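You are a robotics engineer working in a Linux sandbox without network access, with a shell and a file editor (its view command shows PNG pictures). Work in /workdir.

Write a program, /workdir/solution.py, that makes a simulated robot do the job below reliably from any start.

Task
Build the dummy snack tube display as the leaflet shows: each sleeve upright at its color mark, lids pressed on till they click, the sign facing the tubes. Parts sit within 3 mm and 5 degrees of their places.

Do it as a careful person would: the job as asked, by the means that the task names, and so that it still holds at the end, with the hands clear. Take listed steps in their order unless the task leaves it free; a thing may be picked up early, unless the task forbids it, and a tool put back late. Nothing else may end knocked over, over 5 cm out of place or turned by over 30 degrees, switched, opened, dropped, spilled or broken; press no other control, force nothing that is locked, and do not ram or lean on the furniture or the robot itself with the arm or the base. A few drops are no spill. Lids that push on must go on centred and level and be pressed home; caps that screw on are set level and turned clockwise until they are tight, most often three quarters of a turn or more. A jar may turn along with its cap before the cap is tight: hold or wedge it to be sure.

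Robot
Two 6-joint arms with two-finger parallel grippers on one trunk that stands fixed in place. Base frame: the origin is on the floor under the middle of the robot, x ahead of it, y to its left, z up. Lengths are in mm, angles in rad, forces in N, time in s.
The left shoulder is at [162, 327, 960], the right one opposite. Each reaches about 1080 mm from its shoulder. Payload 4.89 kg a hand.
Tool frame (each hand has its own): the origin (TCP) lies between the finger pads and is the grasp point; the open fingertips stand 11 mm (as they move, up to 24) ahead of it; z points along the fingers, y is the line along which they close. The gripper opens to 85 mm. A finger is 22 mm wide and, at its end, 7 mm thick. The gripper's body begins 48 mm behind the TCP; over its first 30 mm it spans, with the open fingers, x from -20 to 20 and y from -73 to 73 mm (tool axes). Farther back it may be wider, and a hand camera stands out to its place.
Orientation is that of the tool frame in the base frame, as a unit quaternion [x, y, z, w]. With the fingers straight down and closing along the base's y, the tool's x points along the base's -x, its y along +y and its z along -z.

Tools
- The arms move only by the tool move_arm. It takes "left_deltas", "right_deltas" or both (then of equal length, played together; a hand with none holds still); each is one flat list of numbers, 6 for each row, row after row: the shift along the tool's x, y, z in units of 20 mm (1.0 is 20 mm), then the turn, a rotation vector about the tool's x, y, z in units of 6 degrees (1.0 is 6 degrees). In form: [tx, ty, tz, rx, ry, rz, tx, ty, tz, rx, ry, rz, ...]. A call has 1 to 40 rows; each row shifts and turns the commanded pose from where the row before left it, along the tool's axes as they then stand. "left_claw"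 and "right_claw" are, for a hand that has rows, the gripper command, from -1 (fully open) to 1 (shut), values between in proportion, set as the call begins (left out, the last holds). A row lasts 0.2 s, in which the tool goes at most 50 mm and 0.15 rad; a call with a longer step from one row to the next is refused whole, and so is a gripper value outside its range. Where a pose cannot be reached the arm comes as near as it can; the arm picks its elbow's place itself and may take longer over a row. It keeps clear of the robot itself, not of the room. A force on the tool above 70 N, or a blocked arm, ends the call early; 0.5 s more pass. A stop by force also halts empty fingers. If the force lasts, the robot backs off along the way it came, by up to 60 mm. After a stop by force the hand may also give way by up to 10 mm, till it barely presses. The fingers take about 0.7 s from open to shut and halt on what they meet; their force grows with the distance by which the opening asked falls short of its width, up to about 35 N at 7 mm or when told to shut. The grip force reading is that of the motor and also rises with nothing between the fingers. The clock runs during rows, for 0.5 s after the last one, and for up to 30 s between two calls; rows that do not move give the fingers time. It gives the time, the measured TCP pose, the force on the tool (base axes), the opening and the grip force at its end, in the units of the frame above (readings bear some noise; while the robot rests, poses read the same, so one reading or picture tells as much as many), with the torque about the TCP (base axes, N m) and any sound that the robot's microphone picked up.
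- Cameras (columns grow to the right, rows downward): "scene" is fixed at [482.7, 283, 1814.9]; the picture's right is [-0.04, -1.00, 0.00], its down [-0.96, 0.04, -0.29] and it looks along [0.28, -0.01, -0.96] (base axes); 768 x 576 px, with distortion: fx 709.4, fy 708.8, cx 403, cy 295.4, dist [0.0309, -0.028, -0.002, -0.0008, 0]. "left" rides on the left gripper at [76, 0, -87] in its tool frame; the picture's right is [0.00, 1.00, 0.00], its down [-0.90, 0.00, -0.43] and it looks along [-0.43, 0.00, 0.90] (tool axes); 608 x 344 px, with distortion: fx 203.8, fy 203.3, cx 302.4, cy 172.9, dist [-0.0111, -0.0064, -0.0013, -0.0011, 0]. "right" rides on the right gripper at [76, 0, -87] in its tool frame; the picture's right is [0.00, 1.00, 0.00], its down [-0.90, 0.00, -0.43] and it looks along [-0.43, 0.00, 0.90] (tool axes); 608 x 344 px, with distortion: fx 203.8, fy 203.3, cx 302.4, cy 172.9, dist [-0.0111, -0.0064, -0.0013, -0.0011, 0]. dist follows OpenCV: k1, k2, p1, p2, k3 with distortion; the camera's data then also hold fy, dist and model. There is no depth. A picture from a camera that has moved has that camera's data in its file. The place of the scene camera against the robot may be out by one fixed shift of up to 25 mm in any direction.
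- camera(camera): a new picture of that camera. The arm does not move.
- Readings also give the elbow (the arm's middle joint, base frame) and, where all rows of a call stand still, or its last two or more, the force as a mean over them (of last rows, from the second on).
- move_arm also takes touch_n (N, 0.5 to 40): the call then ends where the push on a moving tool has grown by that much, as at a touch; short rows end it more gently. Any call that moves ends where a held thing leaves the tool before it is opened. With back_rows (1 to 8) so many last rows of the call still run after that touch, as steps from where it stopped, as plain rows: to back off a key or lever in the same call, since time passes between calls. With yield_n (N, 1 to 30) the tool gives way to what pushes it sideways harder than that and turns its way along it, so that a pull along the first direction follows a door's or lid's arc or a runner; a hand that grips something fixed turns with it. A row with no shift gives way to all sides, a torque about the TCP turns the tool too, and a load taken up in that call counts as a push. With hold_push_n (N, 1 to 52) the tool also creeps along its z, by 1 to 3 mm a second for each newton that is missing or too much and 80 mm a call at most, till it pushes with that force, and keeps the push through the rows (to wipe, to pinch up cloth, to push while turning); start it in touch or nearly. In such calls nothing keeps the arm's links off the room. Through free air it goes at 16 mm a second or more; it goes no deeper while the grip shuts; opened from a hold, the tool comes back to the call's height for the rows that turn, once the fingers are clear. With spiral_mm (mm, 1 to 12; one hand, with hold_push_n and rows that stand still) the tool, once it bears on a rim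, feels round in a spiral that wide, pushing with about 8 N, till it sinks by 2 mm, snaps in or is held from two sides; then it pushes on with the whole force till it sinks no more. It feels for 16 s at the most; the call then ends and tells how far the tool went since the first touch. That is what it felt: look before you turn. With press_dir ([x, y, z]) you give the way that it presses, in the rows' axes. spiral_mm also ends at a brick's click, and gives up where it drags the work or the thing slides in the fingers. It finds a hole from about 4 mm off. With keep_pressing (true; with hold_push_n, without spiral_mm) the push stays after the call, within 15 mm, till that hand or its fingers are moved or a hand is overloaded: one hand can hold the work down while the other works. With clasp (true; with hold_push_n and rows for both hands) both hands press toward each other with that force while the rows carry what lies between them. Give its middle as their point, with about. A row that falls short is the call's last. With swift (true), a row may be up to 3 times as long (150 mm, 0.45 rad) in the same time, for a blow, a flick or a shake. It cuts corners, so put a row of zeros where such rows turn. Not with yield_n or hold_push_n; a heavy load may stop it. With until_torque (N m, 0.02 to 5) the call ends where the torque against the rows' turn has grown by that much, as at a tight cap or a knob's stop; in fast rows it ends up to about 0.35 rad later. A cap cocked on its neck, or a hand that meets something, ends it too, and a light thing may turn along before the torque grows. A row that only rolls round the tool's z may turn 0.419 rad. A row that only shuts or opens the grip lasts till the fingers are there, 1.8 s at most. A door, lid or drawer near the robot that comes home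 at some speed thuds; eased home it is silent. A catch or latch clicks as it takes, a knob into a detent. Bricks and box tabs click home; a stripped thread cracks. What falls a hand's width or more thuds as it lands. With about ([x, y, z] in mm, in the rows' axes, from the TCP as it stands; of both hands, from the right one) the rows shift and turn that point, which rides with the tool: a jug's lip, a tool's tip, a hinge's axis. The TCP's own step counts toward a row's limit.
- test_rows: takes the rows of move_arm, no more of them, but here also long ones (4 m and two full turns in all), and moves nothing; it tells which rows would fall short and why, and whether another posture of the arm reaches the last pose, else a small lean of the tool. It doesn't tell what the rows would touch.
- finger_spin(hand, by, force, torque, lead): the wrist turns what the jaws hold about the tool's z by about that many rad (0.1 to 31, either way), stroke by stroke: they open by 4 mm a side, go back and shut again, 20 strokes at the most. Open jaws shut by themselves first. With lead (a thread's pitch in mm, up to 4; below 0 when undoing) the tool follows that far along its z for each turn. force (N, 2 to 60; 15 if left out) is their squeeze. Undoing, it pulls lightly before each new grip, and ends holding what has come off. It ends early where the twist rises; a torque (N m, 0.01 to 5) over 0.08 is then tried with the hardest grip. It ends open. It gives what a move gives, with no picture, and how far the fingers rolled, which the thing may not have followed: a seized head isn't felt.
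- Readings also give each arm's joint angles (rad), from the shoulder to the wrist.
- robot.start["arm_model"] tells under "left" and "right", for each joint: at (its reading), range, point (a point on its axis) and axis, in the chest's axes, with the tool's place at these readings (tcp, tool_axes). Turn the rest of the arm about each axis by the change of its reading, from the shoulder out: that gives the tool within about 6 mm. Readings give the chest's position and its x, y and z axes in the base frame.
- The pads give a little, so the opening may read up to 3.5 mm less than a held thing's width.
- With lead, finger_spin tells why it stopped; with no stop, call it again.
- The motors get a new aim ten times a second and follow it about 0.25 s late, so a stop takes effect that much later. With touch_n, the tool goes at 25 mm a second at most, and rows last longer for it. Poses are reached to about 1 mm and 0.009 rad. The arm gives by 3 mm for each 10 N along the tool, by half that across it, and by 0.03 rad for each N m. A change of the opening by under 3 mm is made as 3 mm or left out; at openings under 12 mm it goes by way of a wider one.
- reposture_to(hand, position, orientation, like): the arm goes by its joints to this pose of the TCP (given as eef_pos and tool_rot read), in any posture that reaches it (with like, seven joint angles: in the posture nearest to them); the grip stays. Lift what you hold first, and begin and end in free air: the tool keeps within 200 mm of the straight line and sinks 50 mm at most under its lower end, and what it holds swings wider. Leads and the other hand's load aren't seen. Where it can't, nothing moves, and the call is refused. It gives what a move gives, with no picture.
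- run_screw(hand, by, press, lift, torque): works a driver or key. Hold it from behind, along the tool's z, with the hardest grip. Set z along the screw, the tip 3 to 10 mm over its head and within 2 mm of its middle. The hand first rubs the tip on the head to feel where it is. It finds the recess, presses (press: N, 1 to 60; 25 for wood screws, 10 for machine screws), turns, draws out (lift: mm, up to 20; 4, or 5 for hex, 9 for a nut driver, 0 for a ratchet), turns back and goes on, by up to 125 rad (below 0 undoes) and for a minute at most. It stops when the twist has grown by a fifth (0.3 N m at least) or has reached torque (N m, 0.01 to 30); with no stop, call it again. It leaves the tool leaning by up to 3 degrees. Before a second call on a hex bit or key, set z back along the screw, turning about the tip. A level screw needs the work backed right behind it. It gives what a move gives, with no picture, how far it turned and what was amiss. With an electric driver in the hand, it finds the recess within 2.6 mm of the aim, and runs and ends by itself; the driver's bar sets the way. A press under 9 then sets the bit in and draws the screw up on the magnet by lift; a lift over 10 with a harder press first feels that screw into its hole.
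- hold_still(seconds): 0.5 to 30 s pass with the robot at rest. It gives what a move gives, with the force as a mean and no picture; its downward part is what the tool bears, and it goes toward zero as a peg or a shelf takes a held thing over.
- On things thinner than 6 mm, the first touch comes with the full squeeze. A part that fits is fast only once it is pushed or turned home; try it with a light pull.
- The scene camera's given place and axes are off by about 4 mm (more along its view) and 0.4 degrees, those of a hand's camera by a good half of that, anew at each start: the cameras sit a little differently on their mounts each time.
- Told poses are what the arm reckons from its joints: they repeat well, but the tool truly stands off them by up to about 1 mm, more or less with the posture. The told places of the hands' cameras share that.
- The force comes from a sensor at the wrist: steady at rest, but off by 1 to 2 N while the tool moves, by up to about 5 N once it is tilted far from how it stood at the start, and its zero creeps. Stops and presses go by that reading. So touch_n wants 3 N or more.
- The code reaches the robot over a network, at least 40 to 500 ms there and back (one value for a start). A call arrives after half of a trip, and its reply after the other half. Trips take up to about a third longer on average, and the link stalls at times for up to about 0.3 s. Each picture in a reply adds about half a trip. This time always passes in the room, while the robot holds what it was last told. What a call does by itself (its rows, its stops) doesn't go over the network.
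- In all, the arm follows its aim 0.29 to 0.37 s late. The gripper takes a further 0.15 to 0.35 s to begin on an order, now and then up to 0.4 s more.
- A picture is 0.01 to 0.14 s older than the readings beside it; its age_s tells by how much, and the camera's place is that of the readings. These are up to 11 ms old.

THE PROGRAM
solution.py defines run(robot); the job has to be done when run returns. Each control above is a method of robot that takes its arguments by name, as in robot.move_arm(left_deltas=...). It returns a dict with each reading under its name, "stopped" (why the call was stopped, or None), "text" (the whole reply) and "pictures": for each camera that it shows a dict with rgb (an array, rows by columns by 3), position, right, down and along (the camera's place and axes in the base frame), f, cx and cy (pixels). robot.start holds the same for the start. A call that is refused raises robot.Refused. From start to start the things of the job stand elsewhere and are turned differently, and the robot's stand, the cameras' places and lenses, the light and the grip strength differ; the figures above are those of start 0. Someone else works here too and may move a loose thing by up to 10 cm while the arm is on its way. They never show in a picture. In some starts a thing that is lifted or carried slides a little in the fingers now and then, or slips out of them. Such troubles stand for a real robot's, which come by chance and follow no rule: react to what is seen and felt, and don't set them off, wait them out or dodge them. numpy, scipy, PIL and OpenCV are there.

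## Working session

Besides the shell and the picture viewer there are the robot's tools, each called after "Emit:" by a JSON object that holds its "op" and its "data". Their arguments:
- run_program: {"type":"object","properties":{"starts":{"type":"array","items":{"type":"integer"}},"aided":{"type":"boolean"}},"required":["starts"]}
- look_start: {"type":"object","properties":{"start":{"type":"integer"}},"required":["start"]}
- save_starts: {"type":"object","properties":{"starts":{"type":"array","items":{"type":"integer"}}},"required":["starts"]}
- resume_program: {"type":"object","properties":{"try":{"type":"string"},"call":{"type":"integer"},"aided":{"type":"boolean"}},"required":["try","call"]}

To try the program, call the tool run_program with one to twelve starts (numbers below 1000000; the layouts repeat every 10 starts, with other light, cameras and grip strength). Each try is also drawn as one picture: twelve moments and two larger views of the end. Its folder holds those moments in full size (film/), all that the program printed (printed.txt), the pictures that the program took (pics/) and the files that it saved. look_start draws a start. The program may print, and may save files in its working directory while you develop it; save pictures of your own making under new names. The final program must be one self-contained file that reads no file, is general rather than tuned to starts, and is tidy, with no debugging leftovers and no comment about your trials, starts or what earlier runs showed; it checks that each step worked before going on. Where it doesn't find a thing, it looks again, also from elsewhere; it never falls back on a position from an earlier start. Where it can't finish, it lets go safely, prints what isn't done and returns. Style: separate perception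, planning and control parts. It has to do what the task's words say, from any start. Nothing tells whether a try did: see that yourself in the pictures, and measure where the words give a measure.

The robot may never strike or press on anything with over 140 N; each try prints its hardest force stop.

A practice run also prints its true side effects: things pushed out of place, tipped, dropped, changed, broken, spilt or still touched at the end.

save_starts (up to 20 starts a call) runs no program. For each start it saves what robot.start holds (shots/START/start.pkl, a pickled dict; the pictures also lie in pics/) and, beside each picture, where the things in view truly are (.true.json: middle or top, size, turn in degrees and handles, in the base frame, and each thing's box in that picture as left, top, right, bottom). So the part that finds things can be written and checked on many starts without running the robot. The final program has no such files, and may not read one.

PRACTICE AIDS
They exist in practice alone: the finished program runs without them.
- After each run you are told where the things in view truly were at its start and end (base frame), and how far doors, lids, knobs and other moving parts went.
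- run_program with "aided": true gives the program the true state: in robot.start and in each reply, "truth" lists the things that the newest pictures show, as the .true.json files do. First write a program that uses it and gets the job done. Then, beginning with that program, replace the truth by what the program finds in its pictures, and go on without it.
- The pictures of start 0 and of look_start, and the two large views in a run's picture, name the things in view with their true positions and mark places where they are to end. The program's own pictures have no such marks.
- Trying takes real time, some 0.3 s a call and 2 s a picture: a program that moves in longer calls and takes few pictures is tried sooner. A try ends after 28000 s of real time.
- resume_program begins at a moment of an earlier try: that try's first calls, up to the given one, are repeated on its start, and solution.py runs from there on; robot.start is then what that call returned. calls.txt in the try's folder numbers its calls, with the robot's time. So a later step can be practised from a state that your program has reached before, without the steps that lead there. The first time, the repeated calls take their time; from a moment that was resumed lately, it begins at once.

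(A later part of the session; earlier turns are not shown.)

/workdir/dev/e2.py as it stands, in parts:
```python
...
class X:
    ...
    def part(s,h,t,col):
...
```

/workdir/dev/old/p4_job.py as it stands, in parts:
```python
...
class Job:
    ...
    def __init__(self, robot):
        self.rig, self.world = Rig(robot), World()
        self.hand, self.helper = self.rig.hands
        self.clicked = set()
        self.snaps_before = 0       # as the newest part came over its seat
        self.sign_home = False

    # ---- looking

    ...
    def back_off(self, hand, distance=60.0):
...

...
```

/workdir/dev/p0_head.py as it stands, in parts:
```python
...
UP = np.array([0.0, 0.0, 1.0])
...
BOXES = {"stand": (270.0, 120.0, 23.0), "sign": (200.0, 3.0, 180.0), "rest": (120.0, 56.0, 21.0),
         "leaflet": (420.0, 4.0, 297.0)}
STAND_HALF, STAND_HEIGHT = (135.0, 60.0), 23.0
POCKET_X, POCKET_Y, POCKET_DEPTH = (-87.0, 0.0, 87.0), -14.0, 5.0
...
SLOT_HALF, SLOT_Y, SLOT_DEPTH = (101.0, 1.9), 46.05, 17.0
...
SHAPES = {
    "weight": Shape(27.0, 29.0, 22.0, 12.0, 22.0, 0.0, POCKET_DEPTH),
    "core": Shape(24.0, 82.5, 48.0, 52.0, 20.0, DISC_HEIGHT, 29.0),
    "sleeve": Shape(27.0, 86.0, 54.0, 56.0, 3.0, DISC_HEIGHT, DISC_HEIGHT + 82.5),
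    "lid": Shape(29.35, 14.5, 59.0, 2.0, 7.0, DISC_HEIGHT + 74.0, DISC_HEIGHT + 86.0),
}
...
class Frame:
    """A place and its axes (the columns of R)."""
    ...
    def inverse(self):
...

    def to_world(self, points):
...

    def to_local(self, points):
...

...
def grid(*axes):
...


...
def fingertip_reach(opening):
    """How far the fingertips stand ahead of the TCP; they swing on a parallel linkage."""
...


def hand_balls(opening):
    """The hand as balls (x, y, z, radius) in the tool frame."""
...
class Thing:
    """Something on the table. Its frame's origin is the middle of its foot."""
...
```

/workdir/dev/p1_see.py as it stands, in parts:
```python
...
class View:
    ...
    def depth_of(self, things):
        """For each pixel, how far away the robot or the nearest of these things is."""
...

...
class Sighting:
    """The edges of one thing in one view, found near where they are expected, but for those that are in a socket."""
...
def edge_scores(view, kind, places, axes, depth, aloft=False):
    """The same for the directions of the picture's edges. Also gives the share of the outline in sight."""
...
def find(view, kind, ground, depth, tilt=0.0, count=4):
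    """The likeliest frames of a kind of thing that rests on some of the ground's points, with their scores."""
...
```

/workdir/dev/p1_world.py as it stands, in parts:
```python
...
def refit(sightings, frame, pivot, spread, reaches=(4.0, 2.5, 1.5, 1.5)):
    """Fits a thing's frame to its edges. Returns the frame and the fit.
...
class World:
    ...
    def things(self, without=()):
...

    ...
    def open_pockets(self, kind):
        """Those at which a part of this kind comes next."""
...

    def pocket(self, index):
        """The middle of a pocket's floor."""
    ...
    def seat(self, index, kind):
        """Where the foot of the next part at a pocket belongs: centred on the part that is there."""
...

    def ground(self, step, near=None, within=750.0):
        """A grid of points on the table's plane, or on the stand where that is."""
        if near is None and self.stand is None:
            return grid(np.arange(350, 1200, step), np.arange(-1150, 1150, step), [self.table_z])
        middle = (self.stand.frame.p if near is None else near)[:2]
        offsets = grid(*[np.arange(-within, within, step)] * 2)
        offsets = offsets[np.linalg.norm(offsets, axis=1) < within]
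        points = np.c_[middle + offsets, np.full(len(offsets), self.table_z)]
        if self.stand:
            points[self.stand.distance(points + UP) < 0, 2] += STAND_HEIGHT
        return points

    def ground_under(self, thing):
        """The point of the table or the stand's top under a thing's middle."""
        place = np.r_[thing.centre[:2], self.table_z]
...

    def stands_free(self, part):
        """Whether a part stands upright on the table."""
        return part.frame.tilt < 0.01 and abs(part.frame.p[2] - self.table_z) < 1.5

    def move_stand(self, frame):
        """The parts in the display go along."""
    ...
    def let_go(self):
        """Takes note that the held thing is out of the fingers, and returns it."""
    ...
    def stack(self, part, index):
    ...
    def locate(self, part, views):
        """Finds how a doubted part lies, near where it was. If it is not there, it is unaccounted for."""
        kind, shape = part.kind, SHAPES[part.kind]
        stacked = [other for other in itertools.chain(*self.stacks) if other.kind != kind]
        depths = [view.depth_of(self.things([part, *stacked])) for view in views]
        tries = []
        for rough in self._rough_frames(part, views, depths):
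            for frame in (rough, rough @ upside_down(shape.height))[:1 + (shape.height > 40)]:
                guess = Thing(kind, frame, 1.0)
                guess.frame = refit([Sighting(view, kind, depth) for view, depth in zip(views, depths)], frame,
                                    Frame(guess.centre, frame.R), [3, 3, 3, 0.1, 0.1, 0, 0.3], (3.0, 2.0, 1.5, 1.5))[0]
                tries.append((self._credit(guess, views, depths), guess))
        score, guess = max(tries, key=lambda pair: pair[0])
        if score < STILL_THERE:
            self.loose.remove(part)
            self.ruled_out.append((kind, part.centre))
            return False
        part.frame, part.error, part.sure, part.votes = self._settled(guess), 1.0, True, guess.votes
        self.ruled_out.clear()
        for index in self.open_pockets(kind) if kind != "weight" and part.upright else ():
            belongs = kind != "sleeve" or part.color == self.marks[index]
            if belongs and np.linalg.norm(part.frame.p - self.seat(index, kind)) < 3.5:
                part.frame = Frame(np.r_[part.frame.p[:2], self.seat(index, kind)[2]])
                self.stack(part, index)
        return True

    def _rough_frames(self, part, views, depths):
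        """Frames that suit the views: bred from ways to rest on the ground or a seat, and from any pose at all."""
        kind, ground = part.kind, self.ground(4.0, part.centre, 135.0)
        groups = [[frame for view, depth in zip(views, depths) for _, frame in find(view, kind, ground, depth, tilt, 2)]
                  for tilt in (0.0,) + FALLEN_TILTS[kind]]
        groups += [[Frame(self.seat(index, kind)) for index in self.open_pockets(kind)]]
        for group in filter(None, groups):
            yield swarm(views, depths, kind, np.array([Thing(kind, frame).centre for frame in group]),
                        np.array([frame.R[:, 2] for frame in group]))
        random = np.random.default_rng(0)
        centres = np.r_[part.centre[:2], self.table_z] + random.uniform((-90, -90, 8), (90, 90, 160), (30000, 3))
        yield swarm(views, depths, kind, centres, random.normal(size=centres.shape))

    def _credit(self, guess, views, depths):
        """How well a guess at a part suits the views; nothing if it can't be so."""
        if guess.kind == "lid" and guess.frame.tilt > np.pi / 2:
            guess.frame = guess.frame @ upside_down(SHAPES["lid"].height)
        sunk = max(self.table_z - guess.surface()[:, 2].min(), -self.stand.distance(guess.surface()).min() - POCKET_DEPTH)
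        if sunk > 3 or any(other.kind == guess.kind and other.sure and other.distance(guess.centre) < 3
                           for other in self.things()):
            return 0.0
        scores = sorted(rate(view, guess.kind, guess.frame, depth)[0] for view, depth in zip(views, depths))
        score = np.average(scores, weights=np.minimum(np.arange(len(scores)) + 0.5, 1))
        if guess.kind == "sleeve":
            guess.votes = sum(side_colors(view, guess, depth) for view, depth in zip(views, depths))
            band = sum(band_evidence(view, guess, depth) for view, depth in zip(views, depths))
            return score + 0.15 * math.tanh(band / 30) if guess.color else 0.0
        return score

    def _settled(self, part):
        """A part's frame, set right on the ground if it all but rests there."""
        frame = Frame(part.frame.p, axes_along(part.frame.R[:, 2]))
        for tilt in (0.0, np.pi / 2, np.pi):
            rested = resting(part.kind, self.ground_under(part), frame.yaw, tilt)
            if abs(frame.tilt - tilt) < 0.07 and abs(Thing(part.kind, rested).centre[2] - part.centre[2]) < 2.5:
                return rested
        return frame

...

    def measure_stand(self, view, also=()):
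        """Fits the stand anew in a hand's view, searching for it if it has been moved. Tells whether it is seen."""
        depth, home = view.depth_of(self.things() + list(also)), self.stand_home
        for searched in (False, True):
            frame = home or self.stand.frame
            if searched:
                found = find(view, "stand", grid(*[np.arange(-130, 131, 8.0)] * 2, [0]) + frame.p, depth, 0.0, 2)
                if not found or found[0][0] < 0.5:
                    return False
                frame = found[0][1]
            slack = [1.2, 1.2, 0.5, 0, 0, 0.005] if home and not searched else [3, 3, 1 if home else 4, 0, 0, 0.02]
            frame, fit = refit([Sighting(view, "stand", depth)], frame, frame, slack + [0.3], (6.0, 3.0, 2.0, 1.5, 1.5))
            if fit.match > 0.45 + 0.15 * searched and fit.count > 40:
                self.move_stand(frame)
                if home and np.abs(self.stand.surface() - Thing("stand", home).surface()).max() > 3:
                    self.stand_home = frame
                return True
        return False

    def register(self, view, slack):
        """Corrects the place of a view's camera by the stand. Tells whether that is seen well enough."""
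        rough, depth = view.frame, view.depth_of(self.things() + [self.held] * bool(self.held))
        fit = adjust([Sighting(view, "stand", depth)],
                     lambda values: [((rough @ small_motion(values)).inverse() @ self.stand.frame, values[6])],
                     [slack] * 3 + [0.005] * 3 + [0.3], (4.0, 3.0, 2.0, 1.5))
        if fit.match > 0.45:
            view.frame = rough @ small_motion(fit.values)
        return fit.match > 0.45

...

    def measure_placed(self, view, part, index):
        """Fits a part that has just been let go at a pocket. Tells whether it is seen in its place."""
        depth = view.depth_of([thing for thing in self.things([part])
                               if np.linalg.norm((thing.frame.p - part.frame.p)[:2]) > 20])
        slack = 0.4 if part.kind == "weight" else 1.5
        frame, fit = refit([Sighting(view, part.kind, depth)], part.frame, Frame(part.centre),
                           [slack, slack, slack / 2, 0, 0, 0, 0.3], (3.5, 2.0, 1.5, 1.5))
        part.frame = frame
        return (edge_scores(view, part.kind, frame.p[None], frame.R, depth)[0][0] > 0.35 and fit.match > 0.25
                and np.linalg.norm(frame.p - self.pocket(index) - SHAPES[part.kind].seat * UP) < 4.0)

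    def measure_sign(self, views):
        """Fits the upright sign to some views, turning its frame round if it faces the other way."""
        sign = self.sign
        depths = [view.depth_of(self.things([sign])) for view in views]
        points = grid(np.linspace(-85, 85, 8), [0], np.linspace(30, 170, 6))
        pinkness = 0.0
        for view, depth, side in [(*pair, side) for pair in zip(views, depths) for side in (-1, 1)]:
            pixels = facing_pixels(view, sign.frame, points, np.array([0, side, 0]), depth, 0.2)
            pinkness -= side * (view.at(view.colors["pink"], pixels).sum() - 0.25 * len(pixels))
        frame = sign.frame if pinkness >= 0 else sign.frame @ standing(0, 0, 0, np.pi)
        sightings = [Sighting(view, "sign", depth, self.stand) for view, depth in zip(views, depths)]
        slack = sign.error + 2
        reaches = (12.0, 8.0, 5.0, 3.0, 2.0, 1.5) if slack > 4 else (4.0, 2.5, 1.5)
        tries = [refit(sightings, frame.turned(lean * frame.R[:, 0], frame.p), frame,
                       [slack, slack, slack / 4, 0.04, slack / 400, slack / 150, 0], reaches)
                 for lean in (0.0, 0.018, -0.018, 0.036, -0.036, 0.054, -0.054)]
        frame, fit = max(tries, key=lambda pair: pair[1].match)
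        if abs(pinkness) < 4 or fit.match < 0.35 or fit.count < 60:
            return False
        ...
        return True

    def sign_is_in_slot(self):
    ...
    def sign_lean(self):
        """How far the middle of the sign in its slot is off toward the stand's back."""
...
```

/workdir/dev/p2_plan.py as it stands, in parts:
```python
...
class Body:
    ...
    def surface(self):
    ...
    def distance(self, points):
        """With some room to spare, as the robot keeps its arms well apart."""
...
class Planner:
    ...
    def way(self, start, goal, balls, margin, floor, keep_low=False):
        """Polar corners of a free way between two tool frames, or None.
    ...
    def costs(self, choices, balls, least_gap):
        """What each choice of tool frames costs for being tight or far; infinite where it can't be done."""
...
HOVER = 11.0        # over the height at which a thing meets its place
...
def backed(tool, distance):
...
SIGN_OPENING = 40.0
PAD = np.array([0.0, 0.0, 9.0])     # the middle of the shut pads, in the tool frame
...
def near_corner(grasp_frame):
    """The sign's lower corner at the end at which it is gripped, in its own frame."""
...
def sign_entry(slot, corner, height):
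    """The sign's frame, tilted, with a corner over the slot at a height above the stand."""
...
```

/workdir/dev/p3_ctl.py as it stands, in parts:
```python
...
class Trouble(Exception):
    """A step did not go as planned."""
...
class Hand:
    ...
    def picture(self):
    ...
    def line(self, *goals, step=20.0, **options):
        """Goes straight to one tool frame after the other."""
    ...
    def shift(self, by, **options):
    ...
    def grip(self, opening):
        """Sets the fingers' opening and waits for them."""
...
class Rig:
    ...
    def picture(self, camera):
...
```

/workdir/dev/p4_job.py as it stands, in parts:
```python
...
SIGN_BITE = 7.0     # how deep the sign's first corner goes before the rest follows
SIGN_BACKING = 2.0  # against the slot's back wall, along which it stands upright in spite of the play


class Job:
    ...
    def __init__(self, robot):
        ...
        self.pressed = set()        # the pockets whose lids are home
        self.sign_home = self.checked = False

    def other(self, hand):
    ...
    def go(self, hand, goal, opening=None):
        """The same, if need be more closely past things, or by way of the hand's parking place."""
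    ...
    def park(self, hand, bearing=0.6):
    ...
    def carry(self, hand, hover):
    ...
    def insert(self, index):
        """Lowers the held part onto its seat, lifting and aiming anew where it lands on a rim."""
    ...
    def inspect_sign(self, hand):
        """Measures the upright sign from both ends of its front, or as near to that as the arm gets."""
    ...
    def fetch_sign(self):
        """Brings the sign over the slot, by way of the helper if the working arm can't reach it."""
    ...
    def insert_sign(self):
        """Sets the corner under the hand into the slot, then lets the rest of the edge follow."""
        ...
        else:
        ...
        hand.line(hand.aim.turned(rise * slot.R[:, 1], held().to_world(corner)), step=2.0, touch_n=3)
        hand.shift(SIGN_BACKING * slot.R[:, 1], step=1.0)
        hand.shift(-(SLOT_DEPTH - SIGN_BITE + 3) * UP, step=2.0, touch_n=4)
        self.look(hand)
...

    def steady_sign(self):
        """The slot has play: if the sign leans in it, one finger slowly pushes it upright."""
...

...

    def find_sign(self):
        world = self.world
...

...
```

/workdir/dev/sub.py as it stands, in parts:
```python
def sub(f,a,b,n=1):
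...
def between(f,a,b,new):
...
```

```bash
cd /workdir/dev; sed -n 331,660p p2_plan.py; cat show.sh sub.py resume.py logs.py build.sh
```

```text
    others = sorted(middle + grid((-110, 130), (-480, -240, 0, 240, 480), [0]), key=lambda p: np.linalg.norm(p - first))
    return [(first, 0.0), (first, 1.2), (first, -1.2)] + [(place, 0.0) for place in others]


# ---- moving things

LIFT = 20.0
HOVER = 11.0        # over the height at which a thing meets its place
LEAN_COSTS = {0: 0, -12: 6, 12: 9, -20: 12, 20: 14, -28: 20, 28: 22, -35: 28, 35: 30, -42: 36, 42: 38}
STEEP_LEAN_COSTS = {-50: 40, 50: 41, -58: 43, 58: 44, -65: 46, 65: 47, -72: 49, 72: 50, -80: 52, 80: 53}


@dataclass
class Grasp:
    """The tool's frame in that of a thing, the width that the fingers meet there and their squeeze."""
    frame: Frame
    width: float
    squeeze: float
    cost: float = 0.0


@dataclass
class Move:
    """How one hand takes a thing, and the tool's frame once the thing is over its goal."""
    thing: Thing
    grasp: Grasp
    opening: float
    hover: Frame
    cost: float

    @property
    def pick(self):
        return self.thing.frame @ self.grasp.frame


def backed(tool, distance):
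    return tool.shifted(-distance * tool.R[:, 2])


def look_pose(world, pick):
    """Back from a grasp, and up, until the fingers are over all loose parts."""
    height = world.table_z + world.headroom() + 24
    pose = backed(pick, np.clip((height - pick.p[2]) / max(-pick.R[2, 2], 0.1), 55.0, 170.0))
    return pose.shifted(max(height - pose.p[2], 0) * UP)


def lift_pose(arm, pick, height):
    """Straight up from a grasp, or back along the fingers where the arm doesn't reach that."""
    above = pick.shifted(height * UP)
    return above if arm.solve(above.p[None], above.R[None])[0][0] > 2 else backed(pick, height / max(-pick.R[2, 2], 0.3))


def clear_height(world, thing):
    """How far a thing has to go up to be free of what it stands on, in or around."""
    under = [other for other in itertools.chain(*world.stacks) if np.linalg.norm((other.centre - thing.centre)[:2]) < 25]
    if thing.kind == "sign":
        under = [other for other in (world.rest, world.stand) if other and other.distance(thing.frame.p) < 10]
    return max([LIFT] + [other.surface()[:, 2].max() - thing.surface()[:, 2].min() + 9 for other in under])


def carrying_way(planner, thing, grasp, start, goal, margin=11.0):
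    balls = np.vstack([hand_balls(grasp.width), grasp.frame.inverse().carry(part_balls(thing.kind))])
    return planner.way(start, goal, balls, margin, 16.0, keep_low=True)


def first_with_way(planner, moves):
    """The cheapest of the moves whose thing can be carried."""
    for move in sorted(moves, key=lambda move: move.cost)[:8]:
        lift = lift_pose(planner.arm, move.pick, clear_height(planner.world, move.thing))
        if carrying_way(planner, move.thing, move.grasp, lift, move.hover, 14.0):
            return move
    return None


def round_grasp(shape, degrees, cost, end=ORIGIN):
    """A grip across a round part, closing along its y and leaning against its axis."""
    lean = math.radians(degrees)
    axes, tip = tool_frame(np.zeros(3), 0.0, lean).R, fingertip_reach(shape.grip_width)
    if shape.height > 40:
        pad, height = np.array([0, 0, tip - 15.0]), shape.tip_height + 15.0
    else:
        pad = np.array([np.clip(13.0 * lean, -9.5, 9.5), 0, tip])
        height = shape.tip_height + (11 - abs(pad[0])) * abs(math.sin(lean))
    return Grasp(end @ Frame(height * UP - axes @ pad, axes), shape.grip_width, shape.squeeze, cost)


def seating_grasps(kind):
    return [round_grasp(SHAPES[kind], *pair) for pair in LEAN_COSTS.items()]


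def all_grasps(kind):
    """Also steep ones, and those from the foot's side."""
    foot = DISC if kind == "weight" else SHAPES[kind]
    return [round_grasp(shape, degrees, cost, end) for degrees, cost in {**LEAN_COSTS, **STEEP_LEAN_COSTS}.items()
            for shape, end in ((SHAPES[kind], ORIGIN), (foot, upside_down(foot.height)))]


def giving_costs(planner, grasp, goals, drop):
    """The tool's frames over some goals of a part, and what it costs to let go of the part at each."""
    tools = [goal @ grasp.frame for goal in goals]
    choices = [[tool, tool.shifted((drop + HOVER) * UP), backed(tool, 25), backed(tool, 60)] for tool in tools]
    return [choice[1] for choice in choices], planner.costs(choices, hand_balls(grasp.width + 12), 2.0)


def turning_costs(arm, starts, ends):
    yaws = [np.array([arm.to_polar(tool_pose(tool))[3] for tool in tools]) for tools in (starts, ends)]
    return 3.0 * np.abs(yaws[0][:, None] - yaws[1])


def plan_move(planner, part, grasps, goals, drop=0.0, beneath=()):
    """A move that brings a round part to one of some frames, which it meets the drop's height before it is there."""
    arm, world, planner = planner.arm, planner.world, planner.without(part)
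    at_goal, rise, moves = planner.without(*beneath), clear_height(world, part), []
    for grasp in grasps:
        spun = [standing(0, 0, 0, yaw) @ grasp.frame for yaw in YAWS]
        picks = [part.frame @ frame for frame in spun]
        choices = [[pick, backed(pick, 20), backed(pick, 45), look_pose(world, pick), lift_pose(arm, pick, rise)]
                   for pick in picks]
        openings = (min(grasp.width + 24, 85), grasp.width + 10)
        taking = np.array([planner.costs(choices, hand_balls(opening), 3.0) + extra
                           for opening, extra in zip(openings, (0, 12))])
        if np.isinf(taking).all():
            continue
        taking += [20.0 * (not planner.sees(pick.to_world(HAND_CAMERA.p), part.centre)) + 60 * abs(pick.R[2, 1])
                   for pick in picks]
        hovers, giving = giving_costs(at_goal, grasp, goals, drop)
        costs = grasp.cost + taking.min(0)[:, None] + giving + turning_costs(arm, picks, hovers)
        for _ in range(2):
            i, j = np.unravel_index(costs.argmin(), costs.shape)
            if np.isfinite(costs[i, j]):
                moves.append(Move(part, replace(grasp, frame=spun[i]), openings[taking[:, i].argmin()], hovers[j], costs[i, j]))
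                costs[np.abs(wrap(YAWS - YAWS[i])) < 0.6] = np.inf
        if moves and min(move.cost for move in moves) < grasp.cost + 25:
            move = first_with_way(planner, moves)
            if move:
                return move
            moves = []
    return first_with_way(planner, moves)


def pairings(world, kind):
    """The (part, pocket)s that may come next, those with short ways first."""
    pairs = [(part, index) for part in world.loose for index in world.open_pockets(kind)
             if part.kind == kind and (kind != "sleeve" or part.color == world.marks[index])]
    along = world.stand.frame.R[:, 0]
    return sorted(pairs, key=lambda pair: world.stand.distance(pair[0].centre) + 40 * (pair[1] != 1)
                  + 0.3 * abs((pair[0].centre - world.pocket(pair[1])) @ along))


def plan_seating(planner, kind):
    """The pocket that gets a part of this kind next and the move that brings it there, or None."""
    world, shape = planner.world, SHAPES[kind]
    for part, index in pairings(world, kind):
        goals = [standing(*world.seat(index, kind), yaw) for yaw in YAWS]
        move = plan_move(planner, part, seating_grasps(kind), goals, shape.entry - shape.seat, world.stacks[index])
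        if move:
            return index, move
    return None


def free_places(world, thing, arms, least_room=56.0):
    """Places on the table with room for a thing, well within some arms' reach, the nearest first."""
    hull = cv2.convexHull(np.array(world.trodden)[:, :2].astype(np.float32))
    places = np.array([p for p in world.ground(25.0) if cv2.pointPolygonTest(hull, (p[0], p[1]), False) >= 0])
    places[:, 2] = world.table_z
    room = np.min([other.distance(places + z * UP) for other in world.things([thing]) for z in (8, 80)], axis=0)
    far = np.max([np.linalg.norm((places - arm.mount)[:, :2], axis=1) for arm in arms], axis=0)
    costs = np.linalg.norm(places - thing.centre, axis=1) + 4 * np.maximum(120 - room, 0) + 3 * np.maximum(far - 760, 0)
    costs[(room < least_room) | (far > 920)] = np.inf
    chosen = []
    while len(chosen) < 5 and np.isfinite(costs.min()):
        chosen.append(places[costs.argmin()])
        costs[np.linalg.norm(places - chosen[-1], axis=1) < 80] = np.inf
    return chosen


def table_goals(world, part, arms):
    """Lists of frames in which to leave a part on the table for the first of the arms, the best first.

    Where a flat part can't be set upright, it is left tilted so that it falls upright. A tall one
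    is laid down with its top toward the arm, from where the next move sets it upright.
    """
    places, tall = free_places(world, part, arms), SHAPES[part.kind].height > 40
    for tilt, place in itertools.product(np.radians((0, 20, 90) if tall else (0, 30, 45, 60)), places):
        toward = arms[0].bearing(place) + np.pi / 2
        yaws = toward + (np.linspace(-0.6, 0.6, 5) if tilt > 1.5 else YAWS[::2] if tilt else YAWS)
        yield [resting(part.kind, place, yaw, tilt) @ standing(0, 0, 0, spin)
               for yaw in yaws for spin in ((np.pi / 2, -np.pi / 2) if tilt else (0.0,))]


def plan_relocation(planner, part, main_arm):
    """A move that leaves a part where the main arm has it easier, or None."""
    grasps = [grasp for grasp in all_grasps(part.kind) if np.isfinite(planner.without(part).costs(
        [[part.frame @ standing(0, 0, 0, yaw) @ grasp.frame] for yaw in YAWS], hand_balls(grasp.width + 10), 3.0)).any()]
    moves = (plan_move(planner, part, grasps, goals) for goals in table_goals(planner.world, part, (main_arm, planner.arm)))
    return next(filter(None, moves), None)


def plan_setting_down(planner, part, grasp, start):
    """The tool's frame over a free place for the part that it holds, or None."""
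    closing = grasp.frame.R[:, 1]
    square = replace(grasp, frame=standing(0, 0, 0, math.atan2(closing[0], closing[1])) @ grasp.frame)
    for goals in table_goals(planner.world, part, (planner.arm,)):
        hovers, costs = giving_costs(planner, square, goals, 0.0)
        costs += 5 * turning_costs(planner.arm, [start], hovers)[0]
        if np.isfinite(costs.min()) and carrying_way(planner, part, grasp, start, hovers[costs.argmin()]):
            return hovers[costs.argmin()]
    return None


def plan_press(planner, top):
    """The frame of the shut hand whose fingertips touch the middle of a lid's top, or None."""
    best = (np.inf, None)
    for degrees in (0, -10, 10, -20, 20, -30, 30):
        lean = math.radians(degrees)
        tip = np.array([11.0 * np.sign(lean), 0.0, fingertip_reach(0.0)])
        tools = [tool_frame(np.zeros(3), yaw, lean) for yaw in YAWS]
        tools = [tool.shifted(top - tool.R @ tip) for tool in tools]
        costs = planner.costs([[tool.shifted(10 * UP), tool.shifted(40 * UP)] for tool in tools], hand_balls(0.0), 4.0)
        rolls = planner.arm.solve(np.array([tool.p for tool in tools]), np.array([tool.R for tool in tools]))[1]
        costs += abs(degrees) + np.abs(rolls)
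        if costs.min() < best[0]:
            best = (costs.min(), tools[costs.argmin()])
    return best[1]


# ---- moving the sign

SIGN_TILT = math.radians(5)     # within its plane, so that one corner finds the slot first
SIGN_INSET = 6.0                # of that corner from its place along the slot
SIGN_OPENING = 40.0
PAD = np.array([0.0, 0.0, 9.0])     # the middle of the shut pads, in the tool frame


def sign_grasps():
    """Grips of the top edge near one of its ends."""
    grasps, sign, balls = [], Thing("sign", ORIGIN), hand_balls(3.0)
    for end, offset, facing, degrees in itertools.product((-1, 1), (70, 86, 50, 25), (1, -1), range(-60, 61, 10)):
        tool = tool_frame(np.zeros(3), 0.0 if end * facing > 0 else np.pi, math.radians(degrees))
        tool = tool.shifted(np.array([end * offset, 0, SIGN_HEIGHT - 17]) - tool.R @ PAD)
        body = tool.carry(balls[balls[:, 2] < -55])
        if (sign.distance(body[:, :3]) - body[:, 3]).min() > 8:
            cost = 0.4 * abs(degrees) + 0.3 * abs(offset - 70) + 8 * (facing < 0)
            grasps.append(Grasp(tool, BOXES["sign"][1], BOXES["sign"][1], cost))
    return grasps


def between_pads(grip):
    """The sign's frame in the tool's, once the fingers have pressed it flat between them."""
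    normal = grip.R[:, 1]
    flat = turn(np.cross(normal, [0, np.sign(normal[1]), 0])) @ grip.R
    return Frame(PAD - flat @ (grip.to_local(PAD) * [1, 0, 1]), flat)


def near_corner(grasp_frame):
    """The sign's lower corner at the end at which it is gripped, in its own frame."""
    return np.array([math.copysign(SIGN_HALF, grasp_frame.to_world(PAD)[0]), 0.0, 0.0])


def sign_entry(slot, corner, height):
    """The sign's frame, tilted, with a corner over the slot at a height above the stand."""
    end = np.sign(corner[0])
    return slot.turned(end * SIGN_TILT * slot.R[:, 1], slot.to_world(corner)).shifted(
        (SLOT_DEPTH + height) * UP - end * SIGN_INSET * slot.R[:, 0])


def sign_taking_costs(planner, frame, grasps, rise):
    picks = [frame @ grasp.frame for grasp in grasps]
    choices = [[pick, backed(pick, 50), lift_pose(planner.arm, pick, rise)] for pick in picks]
    return planner.costs(choices, hand_balls(SIGN_OPENING), 6.0) + [grasp.cost for grasp in grasps]


def slotting_costs(planner, grasps):
    """The tool's frames over the slot, and what it costs to put the sign into it, for each grasp."""
    slot = planner.world.slot()
    choices = [[slot @ grasp.frame, backed(slot @ grasp.frame, 50), slot.shifted(12 * UP) @ grasp.frame,
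                sign_entry(slot, near_corner(grasp.frame), HOVER) @ grasp.frame] for grasp in grasps]
    return [choice[-1] for choice in choices], planner.costs(choices, hand_balls(30.0), 5.0)


def plan_sign(planner):
    """A move that takes the upright sign from where it is to over the slot, or None."""
    sign, grasps = planner.world.sign, sign_grasps()
    planner = planner.without(sign)
    alone = planner.without(*(body for body in planner.obstacles if isinstance(body, Body)))
    hovers, costs = slotting_costs(alone, grasps)
    costs += sign_taking_costs(planner, sign.frame, grasps, clear_height(planner.world, sign))
    return first_with_way(alone, [Move(sign, grasp, SIGN_OPENING, hover, cost)
                                  for grasp, hover, cost in zip(grasps, hovers, costs) if np.isfinite(cost)])


def plan_handover(giver, taker):
    """The giver's move that brings the sign to where the taker can grip its other end, or None."""
    world, grasps = giver.world, np.array([grasp for grasp in sign_grasps() if abs(grasp.frame.to_world(PAD)[0]) > 60])
    sign, giver, taker = world.sign, giver.without(world.sign), taker.without(world.sign)
    first_costs = sign_taking_costs(giver, sign.frame, grasps, clear_height(world, sign))
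    last_costs = slotting_costs(taker, grasps)[1]
    firsts, lasts = grasps[np.isfinite(first_costs)], grasps[np.isfinite(last_costs)]
    same_end = np.outer(*([near_corner(grasp.frame)[0] for grasp in some] for some in (firsts, lasts))) > 0
    moves = []
    for place, yaw in itertools.product(free_places(world, sign, (giver.arm, taker.arm), 30.0), YAWS[::2]):
        meeting = standing(*place + 25 * UP, yaw)
        room = min(thing.distance(meeting.carry(part_balls("sign"))[:, :3]).min() for thing in world.things([sign]))
        if room < 25 or same_end.all():
            continue
        giving = sign_taking_costs(giver, meeting, firsts, 0.0) + first_costs[np.isfinite(first_costs)]
        taking = sign_taking_costs(taker, meeting, lasts, LIFT) + last_costs[np.isfinite(last_costs)]
        costs = np.where(same_end, np.inf, giving[:, None] + taking) + max(70 - room, 0)
        for i, j in zip(*np.unravel_index(np.argsort(costs, None)[:min(np.isfinite(costs).sum(), 30)], costs.shape)):
            hover, other = meeting @ firsts[i].frame, taker.arm.body(meeting @ lasts[j].frame, SIGN_OPENING)
            if (Body(giver.arm.body(hover, SIGN_OPENING)).distance(other[:, :3]) - 1.4 * other[:, 3]).min() > 25:
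                moves.append(Move(sign, firsts[i], SIGN_OPENING, hover, costs[i, j]))
                break
    return first_with_way(giver, moves)


def plan_steadying(planner):
    """A grasp with which the open fingers can stand astride the sign in its slot, or None."""
    grasps = [grasp for grasp in sign_grasps() if abs(grasp.frame.to_world(PAD)[0]) < 60]
    costs = sign_taking_costs(planner.without(planner.world.sign), planner.world.slot(), grasps, 0.0)
    return grasps[costs.argmin()] if np.isfinite(costs.min()) else None
sed -e 's/  */ /g' -e 's/\[ /[/g' -e 's/[a-z_]*\/\([a-z_]*\)/\1/' -e 's/ cpu [0-9]*//' $(ls -d /workdir/runs/$1* | head -1)/trace.txt | cut -c1-${2:-170}
def sub(f,a,b,n=1):
    f='/workdir/dev/'+f; s=open(f).read(); assert s.count(a)>=1,(f,a); open(f,'w').write(s.replace(a,b) if n==0 else s.replace(a,b,n))
def between(f,a,b,new):
    f='/workdir/dev/'+f; s=open(f).read(); i=s.index(a); j=s.index(b,i) if b else len(s); open(f,'w').write(s[:i]+new+s[j:])
import sys,pickle,glob,os
d=sorted(glob.glob(f'/workdir/runs/{sys.argv[1]}*'))[0]; S=pickle.load(open(d+'/steps.pkl','rb'))
s=S[int(sys.argv[2])] if sys.argv[2].lstrip('-').isdigit() else [s for s in S if s[1] and sys.argv[2] in s[1]][0]
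os.system('sh /workdir/dev/build.sh dbg.py '+' '.join(sys.argv[3:]))
open('/workdir/solution.py','a').write(f'\nRESUME = {s!r}\n'); print('try',os.path.basename(d),'call',s[0],s[1])
import pickle,cv2,numpy as np,sys,glob
sys.path.insert(0,'/workdir/dev')
from mont import mont
def load(run):
    L=pickle.load(open(sorted(glob.glob(f'/workdir/runs/{run}*'))[0]+'/log.pkl','rb'))
    for e in L: e['pic']['rgb']=cv2.imdecode(e['pic']['rgb'],1)
    return L
if __name__=='__main__':
    L=load(sys.argv[1]); ims=[]
    for t in sys.argv[4:]:
        for i,e in enumerate(L):
            if e['tag']==t or str(i)==t:
                im=e['pic']['rgb'][:,:,::-1].copy()
                if im.shape[0]>400: im=cv2.resize(im,(459,344),interpolation=cv2.INTER_AREA)
                cv2.putText(im,f"{i} {e['tag']}",(4,14),0,.5,(0,255,255),1); ims.append(im)
    mont(ims,int(sys.argv[2]),'/workdir/tmp/m.png',float(sys.argv[3]))
cd /workdir/dev
cat p0_head.py p1_see.py p1_world.py p2_plan.py p3_ctl.py p4_job.py > ../solution.py
for f in "$@"; do cat $f >> ../solution.py; done
python3 -c "import ast;ast.parse(open('/workdir/solution.py').read())" && (python3 -m pyflakes ../solution.py 2>/dev/null | head)
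```

```bash
cd /workdir/dev; cat > /tmp/ed.py <<'EOF'
import sys; sys.path.insert(0,'/workdir/dev')
from sub import *
W='p1_world.py'
between(W,'    def ground(self, step','    def stands_free','''    def ground(self, step, near=None, within=750.0):
        """A grid of points on the table's plane, or on the stand where that is."""
        if self.stand is None:
            return grid(np.arange(350, 1200, step), np.arange(-1150, 1150, step), [self.table_z])
        offsets = grid(*[np.arange(-within, within, step)] * 2, [0])
        return self.ground_under((self.stand.frame.p if near is None else near)
                                 + offsets[np.linalg.norm(offsets, axis=1) < within])

    def ground_under(self, points, inset=0.0):
        """The points of the table, or of the stand's top, under these."""
        below = points * [1, 1, 0] + self.table_z * UP
        return below + np.multiply.outer(self.stand.distance(below + STAND_HEIGHT / 2 * UP) < -inset, STAND_HEIGHT * UP)

''')
sub(W,'self.ground_under(part), frame.yaw','self.ground_under(part.centre), frame.yaw')
sub(W,'''        sunk = max(self.table_z - guess.surface()[:, 2].min(), -self.stand.distance(guess.surface()).min() - POCKET_DEPTH)
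''','''        points = guess.surface()
        sunk = (np.maximum(self.ground_under(points, 4.0)[:, 2] - POCKET_DEPTH, self.table_z) - points[:, 2]).max()
''')
between(W,'        for index in self.open_pockets(kind) if kind != "weight"','    def _rough_frames','''        for index in self.open_pockets(kind):
            if self.is_seated(part, index):
                part.frame = Frame(np.r_[part.frame.p[:2], self.seat(index, kind)[2]])
                self.stack(part, index)
        return True

    def is_seated(self, part, index):
        """Whether a part is home at a pocket. A weight on its pocket's rim is only a little off."""
        most_tilt, most_off = (0.05, 2.2) if part.kind == "weight" else (0.1, 3.5)
        return (part.frame.tilt < most_tilt and np.linalg.norm(part.frame.p - self.seat(index, part.kind)) < most_off
                and (part.kind != "sleeve" or part.color == self.marks[index]))

''')
between(W,'    def measure_stand(','    def register','''    def measure_stand(self, view, also=()):
        """Fits the stand anew in a hand's view. Tells whether it is seen.

        Unless the picture clearly shows that it has moved, it is taken to be near its home.
        """
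        depth, home = view.depth_of(self.things() + list(also)), self.stand_home
        if home:
            frame, fit = self._fit_stand(view, depth, home, [1.2, 1.2, 0.5, 0, 0, 0.005])
            moved = np.abs(Thing("stand", frame).surface() - Thing("stand", home).surface()).max()
            if fit.count > 25 and fit.match > (0.45 if moved < 2 else 0.7):
                self.move_stand(frame)
                self.stand_home = frame if moved > 3 else home
            if fit.count <= 25 or fit.match > 0.45:
                return True
        places = grid(*[np.arange(-130, 131, 8.0)] * 2, [0]) + self.stand.frame.p
        for rough in [self.stand.frame] + [frame for score, frame in find(view, "stand", places, depth, 0.0, 2) if score > 0.5]:
            frame, fit = self._fit_stand(view, depth, rough, [3, 3, 1 if home else 4, 0, 0, 0.02])
            if fit.count > 40 and fit.match > 0.6:
                self.move_stand(frame)
                self.stand_home = home and frame
                return True
        return False

    @staticmethod
    def _fit_stand(view, depth, rough, slack):
        return refit([Sighting(view, "stand", depth)], rough, rough, slack + [0.3], (6.0, 3.0, 2.0, 1.5, 1.5))

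''')
between(W,'    def measure_placed','    def measure_sign','''    def measure_placed(self, view, part, index):
        """Fits a part that has just been let go at a pocket. Tells whether it is seen in its place.

        Glare may wash out most of a weight's edges against the white stand.
        """
        depth = view.depth_of([thing for thing in self.things([part])
                               if np.linalg.norm((thing.frame.p - part.frame.p)[:2]) > 20])
        slack, least = (0.4, 0.15) if part.kind == "weight" else (1.5, 0.3)
        frame, fit = refit([Sighting(view, part.kind, depth)], part.frame, Frame(part.centre),
                           [slack, slack, slack / 2, 0, 0, 0, 0.3], (3.5, 2.0, 1.5, 1.5))
        part.frame = frame
        return (min(edge_scores(view, part.kind, frame.p[None], frame.R, depth)[0][0], fit.match) > least
                and np.linalg.norm(frame.p - self.pocket(index) - SHAPES[part.kind].seat * UP) < 4.0)

''')
P='p2_plan.py'
between(P,'\n\ndef plan_steadying',None,'')
sub(P,'planner.costs(choices, hand_balls(30.0), 5.0)','planner.costs(choices, hand_balls(STEADYING_WIDTH), 5.0)')
sub(P,'SIGN_OPENING = 40.0\n','''SIGN_OPENING = 40.0
STEADYING_OPENING = 24.0
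STEADYING_WIDTH = 62.0          # the opening that would take the same room as the strokes do
''')
open('/workdir/dev/'+P,'a').write('''

def steadying_strokes(slot, tool, opening):
    """For open fingers astride the sign in its slot: where to go across the slot, and how far a row.

    The slot has play, in which the sign may lean either way. One finger tips it back as far as it
    goes, which brings its foot to the front wall; the other then slowly raises it to that wall.
    """
    gap = (opening - BOXES["sign"][1]) / 2
    tips = slot.to_local(tool.to_world(grid((-11, 11), [0], [fingertip_reach(opening)])))
    back, front = gap + 0.45 + (tips[:, 2].min() - SLOT_DEPTH) * math.radians(3.3), -gap - 1.5
    return [(back - 3, 1.5), (back, 1.0), (back - 3, 1.0), (front + 13, 3.0), (front + 7, 1.0), (front, 0.5),
            (front + 2, 0.5), (0.0, 3.0)]
''')
J='p4_job.py'
sub(J,"SIGN_BACKING = 2.0  # against the slot's back wall, along which it stands upright in spite of the play\n","")
sub(J,"        hand.shift(SIGN_BACKING * slot.R[:, 1], step=1.0)\n","")
sub(J,"        self.sign_home = self.checked = False\n","        self.sign_home = False\n        self.sign_bias = 0.0        # across the slot, against the way that the sign was left leaning\n")
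between(J,'    def steady_sign','    def find_sign','''    def straddle_sign(self):
        """Brings the open fingers astride the sign in its slot."""
        hand, upright = self.hand, self.world.slot() @ self.grasp.frame
        self.go(hand, backed(upright, 55), SIGN_OPENING)
        hand.picture()
        if hand.line(upright, touch_n=6, rest=1):
            raise Trouble("the fingers met something on their way to the sign")

    def steady_sign(self):
        hand, slot = self.hand, self.world.slot()
        for across, step in steadying_strokes(slot, hand.frame, hand.grip(STEADYING_OPENING)):
            hand.picture()
            error = across + self.sign_bias - slot.to_local(hand.frame.to_world(PAD))[1]
            hand.shift(error * slot.R[:, 1], step=step, rest=2)
        hand.back_off(50.0)

    def add_sign(self):
        world, hand, sign = self.world, self.hand, self.world.sign
        if world.holder == hand.name:
            self.carry(hand, sign_entry(world.slot(), near_corner(world.grip.inverse()), HOVER) @ world.grip.inverse())
        elif world.held or not world.sign_is_in_slot():
            self.fetch_sign()
        else:
            self.straddle_sign()
        if world.held:
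            self.insert_sign()
            world.let_go()
        self.steady_sign()
        self.park(self.helper)
        sign.error = 2.0
        self.inspect_sign(hand)
        if world.sign_is_in_slot():
            self.sign_home = abs(world.sign_lean()) < 2.2
            self.sign_bias = np.clip(self.sign_bias - np.sign(world.sign_lean()), -2, 2)

''')
EOF
python3 /tmp/ed.py; sh build.sh dbg.py; sh show.sh 021_start38 200 | grep -n -i "sign" | tail -90 | cut -c1-190
```

```text
417: . 510.2 grip_sign r n3 open=0 p[486. -753. 917.4] e[-0.3 0.4 -0.5] r[2 0 -3] F[-0.2 0.4 0.4] T[1 0 5] w2.8 
418: # 102 right grip_sign
424: true sign in slot [-3.3 1.5 37. ] tilt 5
427: # 104 right line_up_sign
428: true sign in slot [-3.3 1.5 37. ] tilt 5
430: . 539.4 line_up_sign r n4 p[839.7 -392.3 940.8] e[-0.2 -0.2 0.4] r[1 -2 2] F[-0.7 0.1 -0.5] T[9 -10 3] w2.8 
431: # 105 right line_up_sign
432: true sign in slot [-1.2 -0.7 29. ] tilt 5
434: . 541.0 line_up_sign r n3 p[841. -393.1 940.2] e[0.6 -0.6 -0.2] r[1 -1 1] F[-0.3 0. 0. ] T[8 -6 -1] w2.8 
435: # 106 right line_up_sign
436: true sign in slot [-1.9 1.4 28. ] tilt 5
438: . 542.6 line_up_sign r n3 p[839.8 -392.1 940.4] e[-0.1 0.3 0. ] r[1 -1 1] F[-0.5 0. -0.1] T[10 -11 1] w2.8 
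439: . 545.3 insert_sign r n10 touch=3 p[840.1 -392. 930.8] e[0.2 0.4 0.4] r[1 -1 1] F[-0.1 0.4 -0.2] T[4 -2 2] w2.8 
440: # 107 right insert_sign
441: true sign in slot [-1.2 0.7 19. ] tilt 5
442: . 547.0 insert_sign r n4 touch=3 p[843.1 -387.7 930. ] e[-1.1 -0.1 -0.3] r[1 -1 1] F[-0.6 -0.2 -0.5] T[13 -10 0] w2.8 
443: . 549.2 insert_sign r n9 touch=3 p[837.7 -394.6 928.6] e[3.3 3.5 0.1] r[-21 27 1] F[-0.5 -0.4 0.2] T[-15 4 1] w2.8 TOUCH 
444: . 550.5 insert_sign r n3 p[839. -396.1 928.6] e[-0.2 -0.1 0. ] r[14 -11 2] F[-1.4 0.1 -0.6] T[14 20 0] w2.8 
445: . 552.6 insert_sign r n7 touch=4 p[838.2 -395.9 918.9] e[-1. 0.1 3.3] r[12 -12 0] F[-1.1 0.2 0. ] T[9 9 2] w2.8 TOUCH 
446: # 108 right insert_sign
447: true sign in slot [-2.6 0.7 2. ] tilt 1
450: true sign in slot [-3.3 1.5 2. ] tilt 2
453:!! setting up the sign: the sign doesn't go down the slot
455:--- step 21 call 284: setting up the sign
460: true sign in slot [-2.6 0.7 36. ] tilt 5
463: # 111 right line_up_sign
464: true sign in slot [-2.6 0.7 36. ] tilt 5
466: . 568.3 line_up_sign r n4 p[838.4 -393.1 940.3] e[-0. 0.2 0.1] r[7 -10 -4] F[-0.3 0.3 -0.2] T[8 -5 2] w2.8 
467: # 112 right line_up_sign
468: true sign in slot [0.2 -0.8 28. ] tilt 5
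470: . 571.2 insert_sign r n10 touch=3 p[838.7 -392.8 929.1] e[0.1 0.3 -1.2] r[3 -7 -3] F[0. -0.2 0. ] T[13 -2 2] w2.8 
471: # 113 right insert_sign
472: true sign in slot [-0.5 -0. 17. ] tilt 5
473: . 573.0 insert_sign r n4 touch=3 p[843.1 -388.6 930.8] e[0.1 -0.3 0.6] r[4 -7 -2] F[-0.4 -0.1 -0.6] T[12 -5 -1] w2.8 
474: . 575.2 insert_sign r n8 touch=3 p[836.4 -395.5 929.9] e[2.1 2.1 1.4] r[-16 10 4] F[-0.5 -0.1 0.1] T[-13 8 3] w2.8 TOUCH 
475: . 576.3 insert_sign r n2 p[837.9 -396.6 930.4] e[0. 0.3 0.5] r[-8 13 4] F[-1.5 0.4 1. ] T[-15 35 0] w2.8 
476: . 577.6 insert_sign r n7 touch=4 p[837.8 -396.6 930. ] e[-0.1 0.3 13.1] r[-2 8 4] F[-0.5 0. 0.8] T[-11 22 2] w2.8 TOUCH 
477: # 114 right insert_sign
478: true sign in slot [-1.2 0.7 14. ] tilt 2
481: true sign in slot [-1.2 0.7 14. ] tilt 2
484:!! setting up the sign: the sign doesn't go down the slot
486:--- step 23 call 300: setting up the sign
491: true sign in slot [-0.5 1.4 38. ] tilt 6
494: # 117 right line_up_sign
495: true sign in slot [-0.5 1.4 38. ] tilt 6
497: . 590.8 line_up_sign r n4 p[840.4 -391.1 939.9] e[0.5 0.3 -0.5] r[-2 -2 0] F[-0.2 -0.1 -0.3] T[11 -4 1] w2.8 
498: # 118 right line_up_sign
499: true sign in slot [-1.2 -0.7 30. ] tilt 6
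501: . 592.5 line_up_sign r n3 p[840.1 -391.9 940.2] e[-0. -0.4 -0.2] r[-2 -2 0] F[0.1 -0.1 0. ] T[9 0 0] w2.8 
502: # 119 right line_up_sign
503: true sign in slot [-0.5 -0. 29. ] tilt 6
505: . 594.0 line_up_sign r n3 p[839.3 -391.9 941. ] e[-0.7 -0.3 0.6] r[-2 -2 0] F[0.1 0. -0.5] T[10 2 1] w2.8 
506: . 596.8 insert_sign r n10 touch=3 p[839.6 -391.8 931. ] e[-0.4 -0.2 0.6] r[-2 -2 0] F[-0.2 -0.1 -0.1] T[12 -5 -2] w2.8 
507: # 120 right insert_sign
508: true sign in slot [-0.5 -0. 20. ] tilt 6
509: . 598.5 insert_sign r n4 touch=3 p[843.9 -386.4 930.3] e[-0.4 0.5 -0.1] r[-1 -1 0] F[0. 0. -0.5] T[10 -2 2] w2.8 
510: . 601.1 insert_sign r n9 touch=3 p[834.8 -396.6 929. ] e[0.8 1.3 0.6] r[-15 14 1] F[-0.4 -0.1 -0.1] T[-7 10 2] w2.8 TOUCH 
511: . 602.4 insert_sign r n2 p[835.9 -397.5 929.2] e[-0.4 0.5 0.2] r[4 0 0] F[-0.3 0.4 1. ] T[-14 27 -1] w2.8 
512: . 603.8 insert_sign r n7 touch=4 p[836.5 -397.4 927. ] e[0.2 0.6 11. ] r[11 -4 0] F[-0.4 0.3 0. ] T[10 21 3] w2.8 TOUCH 
513: # 121 right insert_sign
514: true sign in slot [1.6 0.6 12. ] tilt 3
517: true sign in slot [0.9 1.3 12. ] tilt 3
520:!! setting up the sign: the sign doesn't go down the slot
522:--- step 25 call 319: setting up the sign
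527: true sign in slot [-1.9 0. 36. ] tilt 5
530: # 124 right line_up_sign
531: true sign in slot [-1.9 0. 36. ] tilt 5
533: . 617.5 line_up_sign r n4 p[839. -392.9 941.3] e[0. 0.7 0.5] r[5 -6 1] F[0.4 0. -0.7] T[11 8 1] w2.8 
534: # 125 right line_up_sign
535: true sign in slot [-1.2 -0.7 29. ] tilt 5
537: . 619.1 line_up_sign r n3 p[839.9 -393.8 940.6] e[1. -0.3 -0.3] r[5 -5 1] F[-0.1 0.1 -0.8] T[9 -1 3] w2.8 
538: # 126 right line_up_sign
539: true sign in slot [-1.2 0.7 28. ] tilt 5
541: . 620.7 line_up_sign r n3 p[838.8 -394. 940.6] e[-0.1 -0.1 -0.2] r[4 -4 1] F[0. 0.2 -0.5] T[6 0 1] w2.8 
542: . 623.5 insert_sign r n10 touch=3 p[838.1 -394.4 930.3] e[-0.8 -0.5 -0.5] r[4 -4 1] F[0.3 -0.3 -0.9] T[12 4 0] w2.8 
543: # 127 right insert_sign
544: true sign in slot [-0.5 -0. 18. ] tilt 5
545: . 625.2 insert_sign r n4 touch=3 p[842.5 -388.4 930.9] e[-0.5 0.4 0.1] r[3 -3 1] F[-0.2 -0.2 -0.2] T[13 -2 -1] w2.8 
546: . 627.5 insert_sign r n8 touch=3 p[835.9 -395.8 930. ] e[2.1 2.8 1.1] r[-8 10 1] F[0.1 -0.4 -0.8] T[15 1 2] w2.8 TOUCH 
547: . 629.5 insert_sign r n2 p[837.7 -397.4 930. ] e[0.3 -0.2 0. ] r[-4 12 1] F[-1.9 0.2 -0.3] T[11 20 1] w2.8 
548: . 631.8 insert_sign r n7 touch=4 p[837. -397. 918.5] e[-0.4 0.2 1.5] r[-4 10 1] F[-1.2 0.4 0.1] T[5 18 2] w2.8 TOUCH 
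549: # 128 right insert_sign
550: true sign in slot [-1.9 1.4 1. ] tilt 1
553: true sign in slot [-1.9 1.4 1. ] tilt 1
556: . 639.3 add_sign r n3 open=24 p[837.5 -397.6 918.8] e[0.4 -0.5 0.2] r[-3 4 3] F[0. -0.5 -0.2] T[15 2 1] w23.9 
557: . 641.2 add_sign r n6 p[837. -398.2 968.8] e[0.9 -0.1 0.2] r[-3 4 3] F[0.1 -0.1 -0.9] T[9 5 1] w23.9 
562: true sign in slot [-0.5 1.4 0. ] tilt 1
566: true sign in slot [-0.5 1.4 0. ] tilt 1
568: measure_sign True [788.3 -450.4 837.7] yaw -133.2 tilt 0.6 err[1.3 -0.4 1.7] tilt 1
569: sign_lean 1.2 foot [-0.5 0.5 0.7]
```

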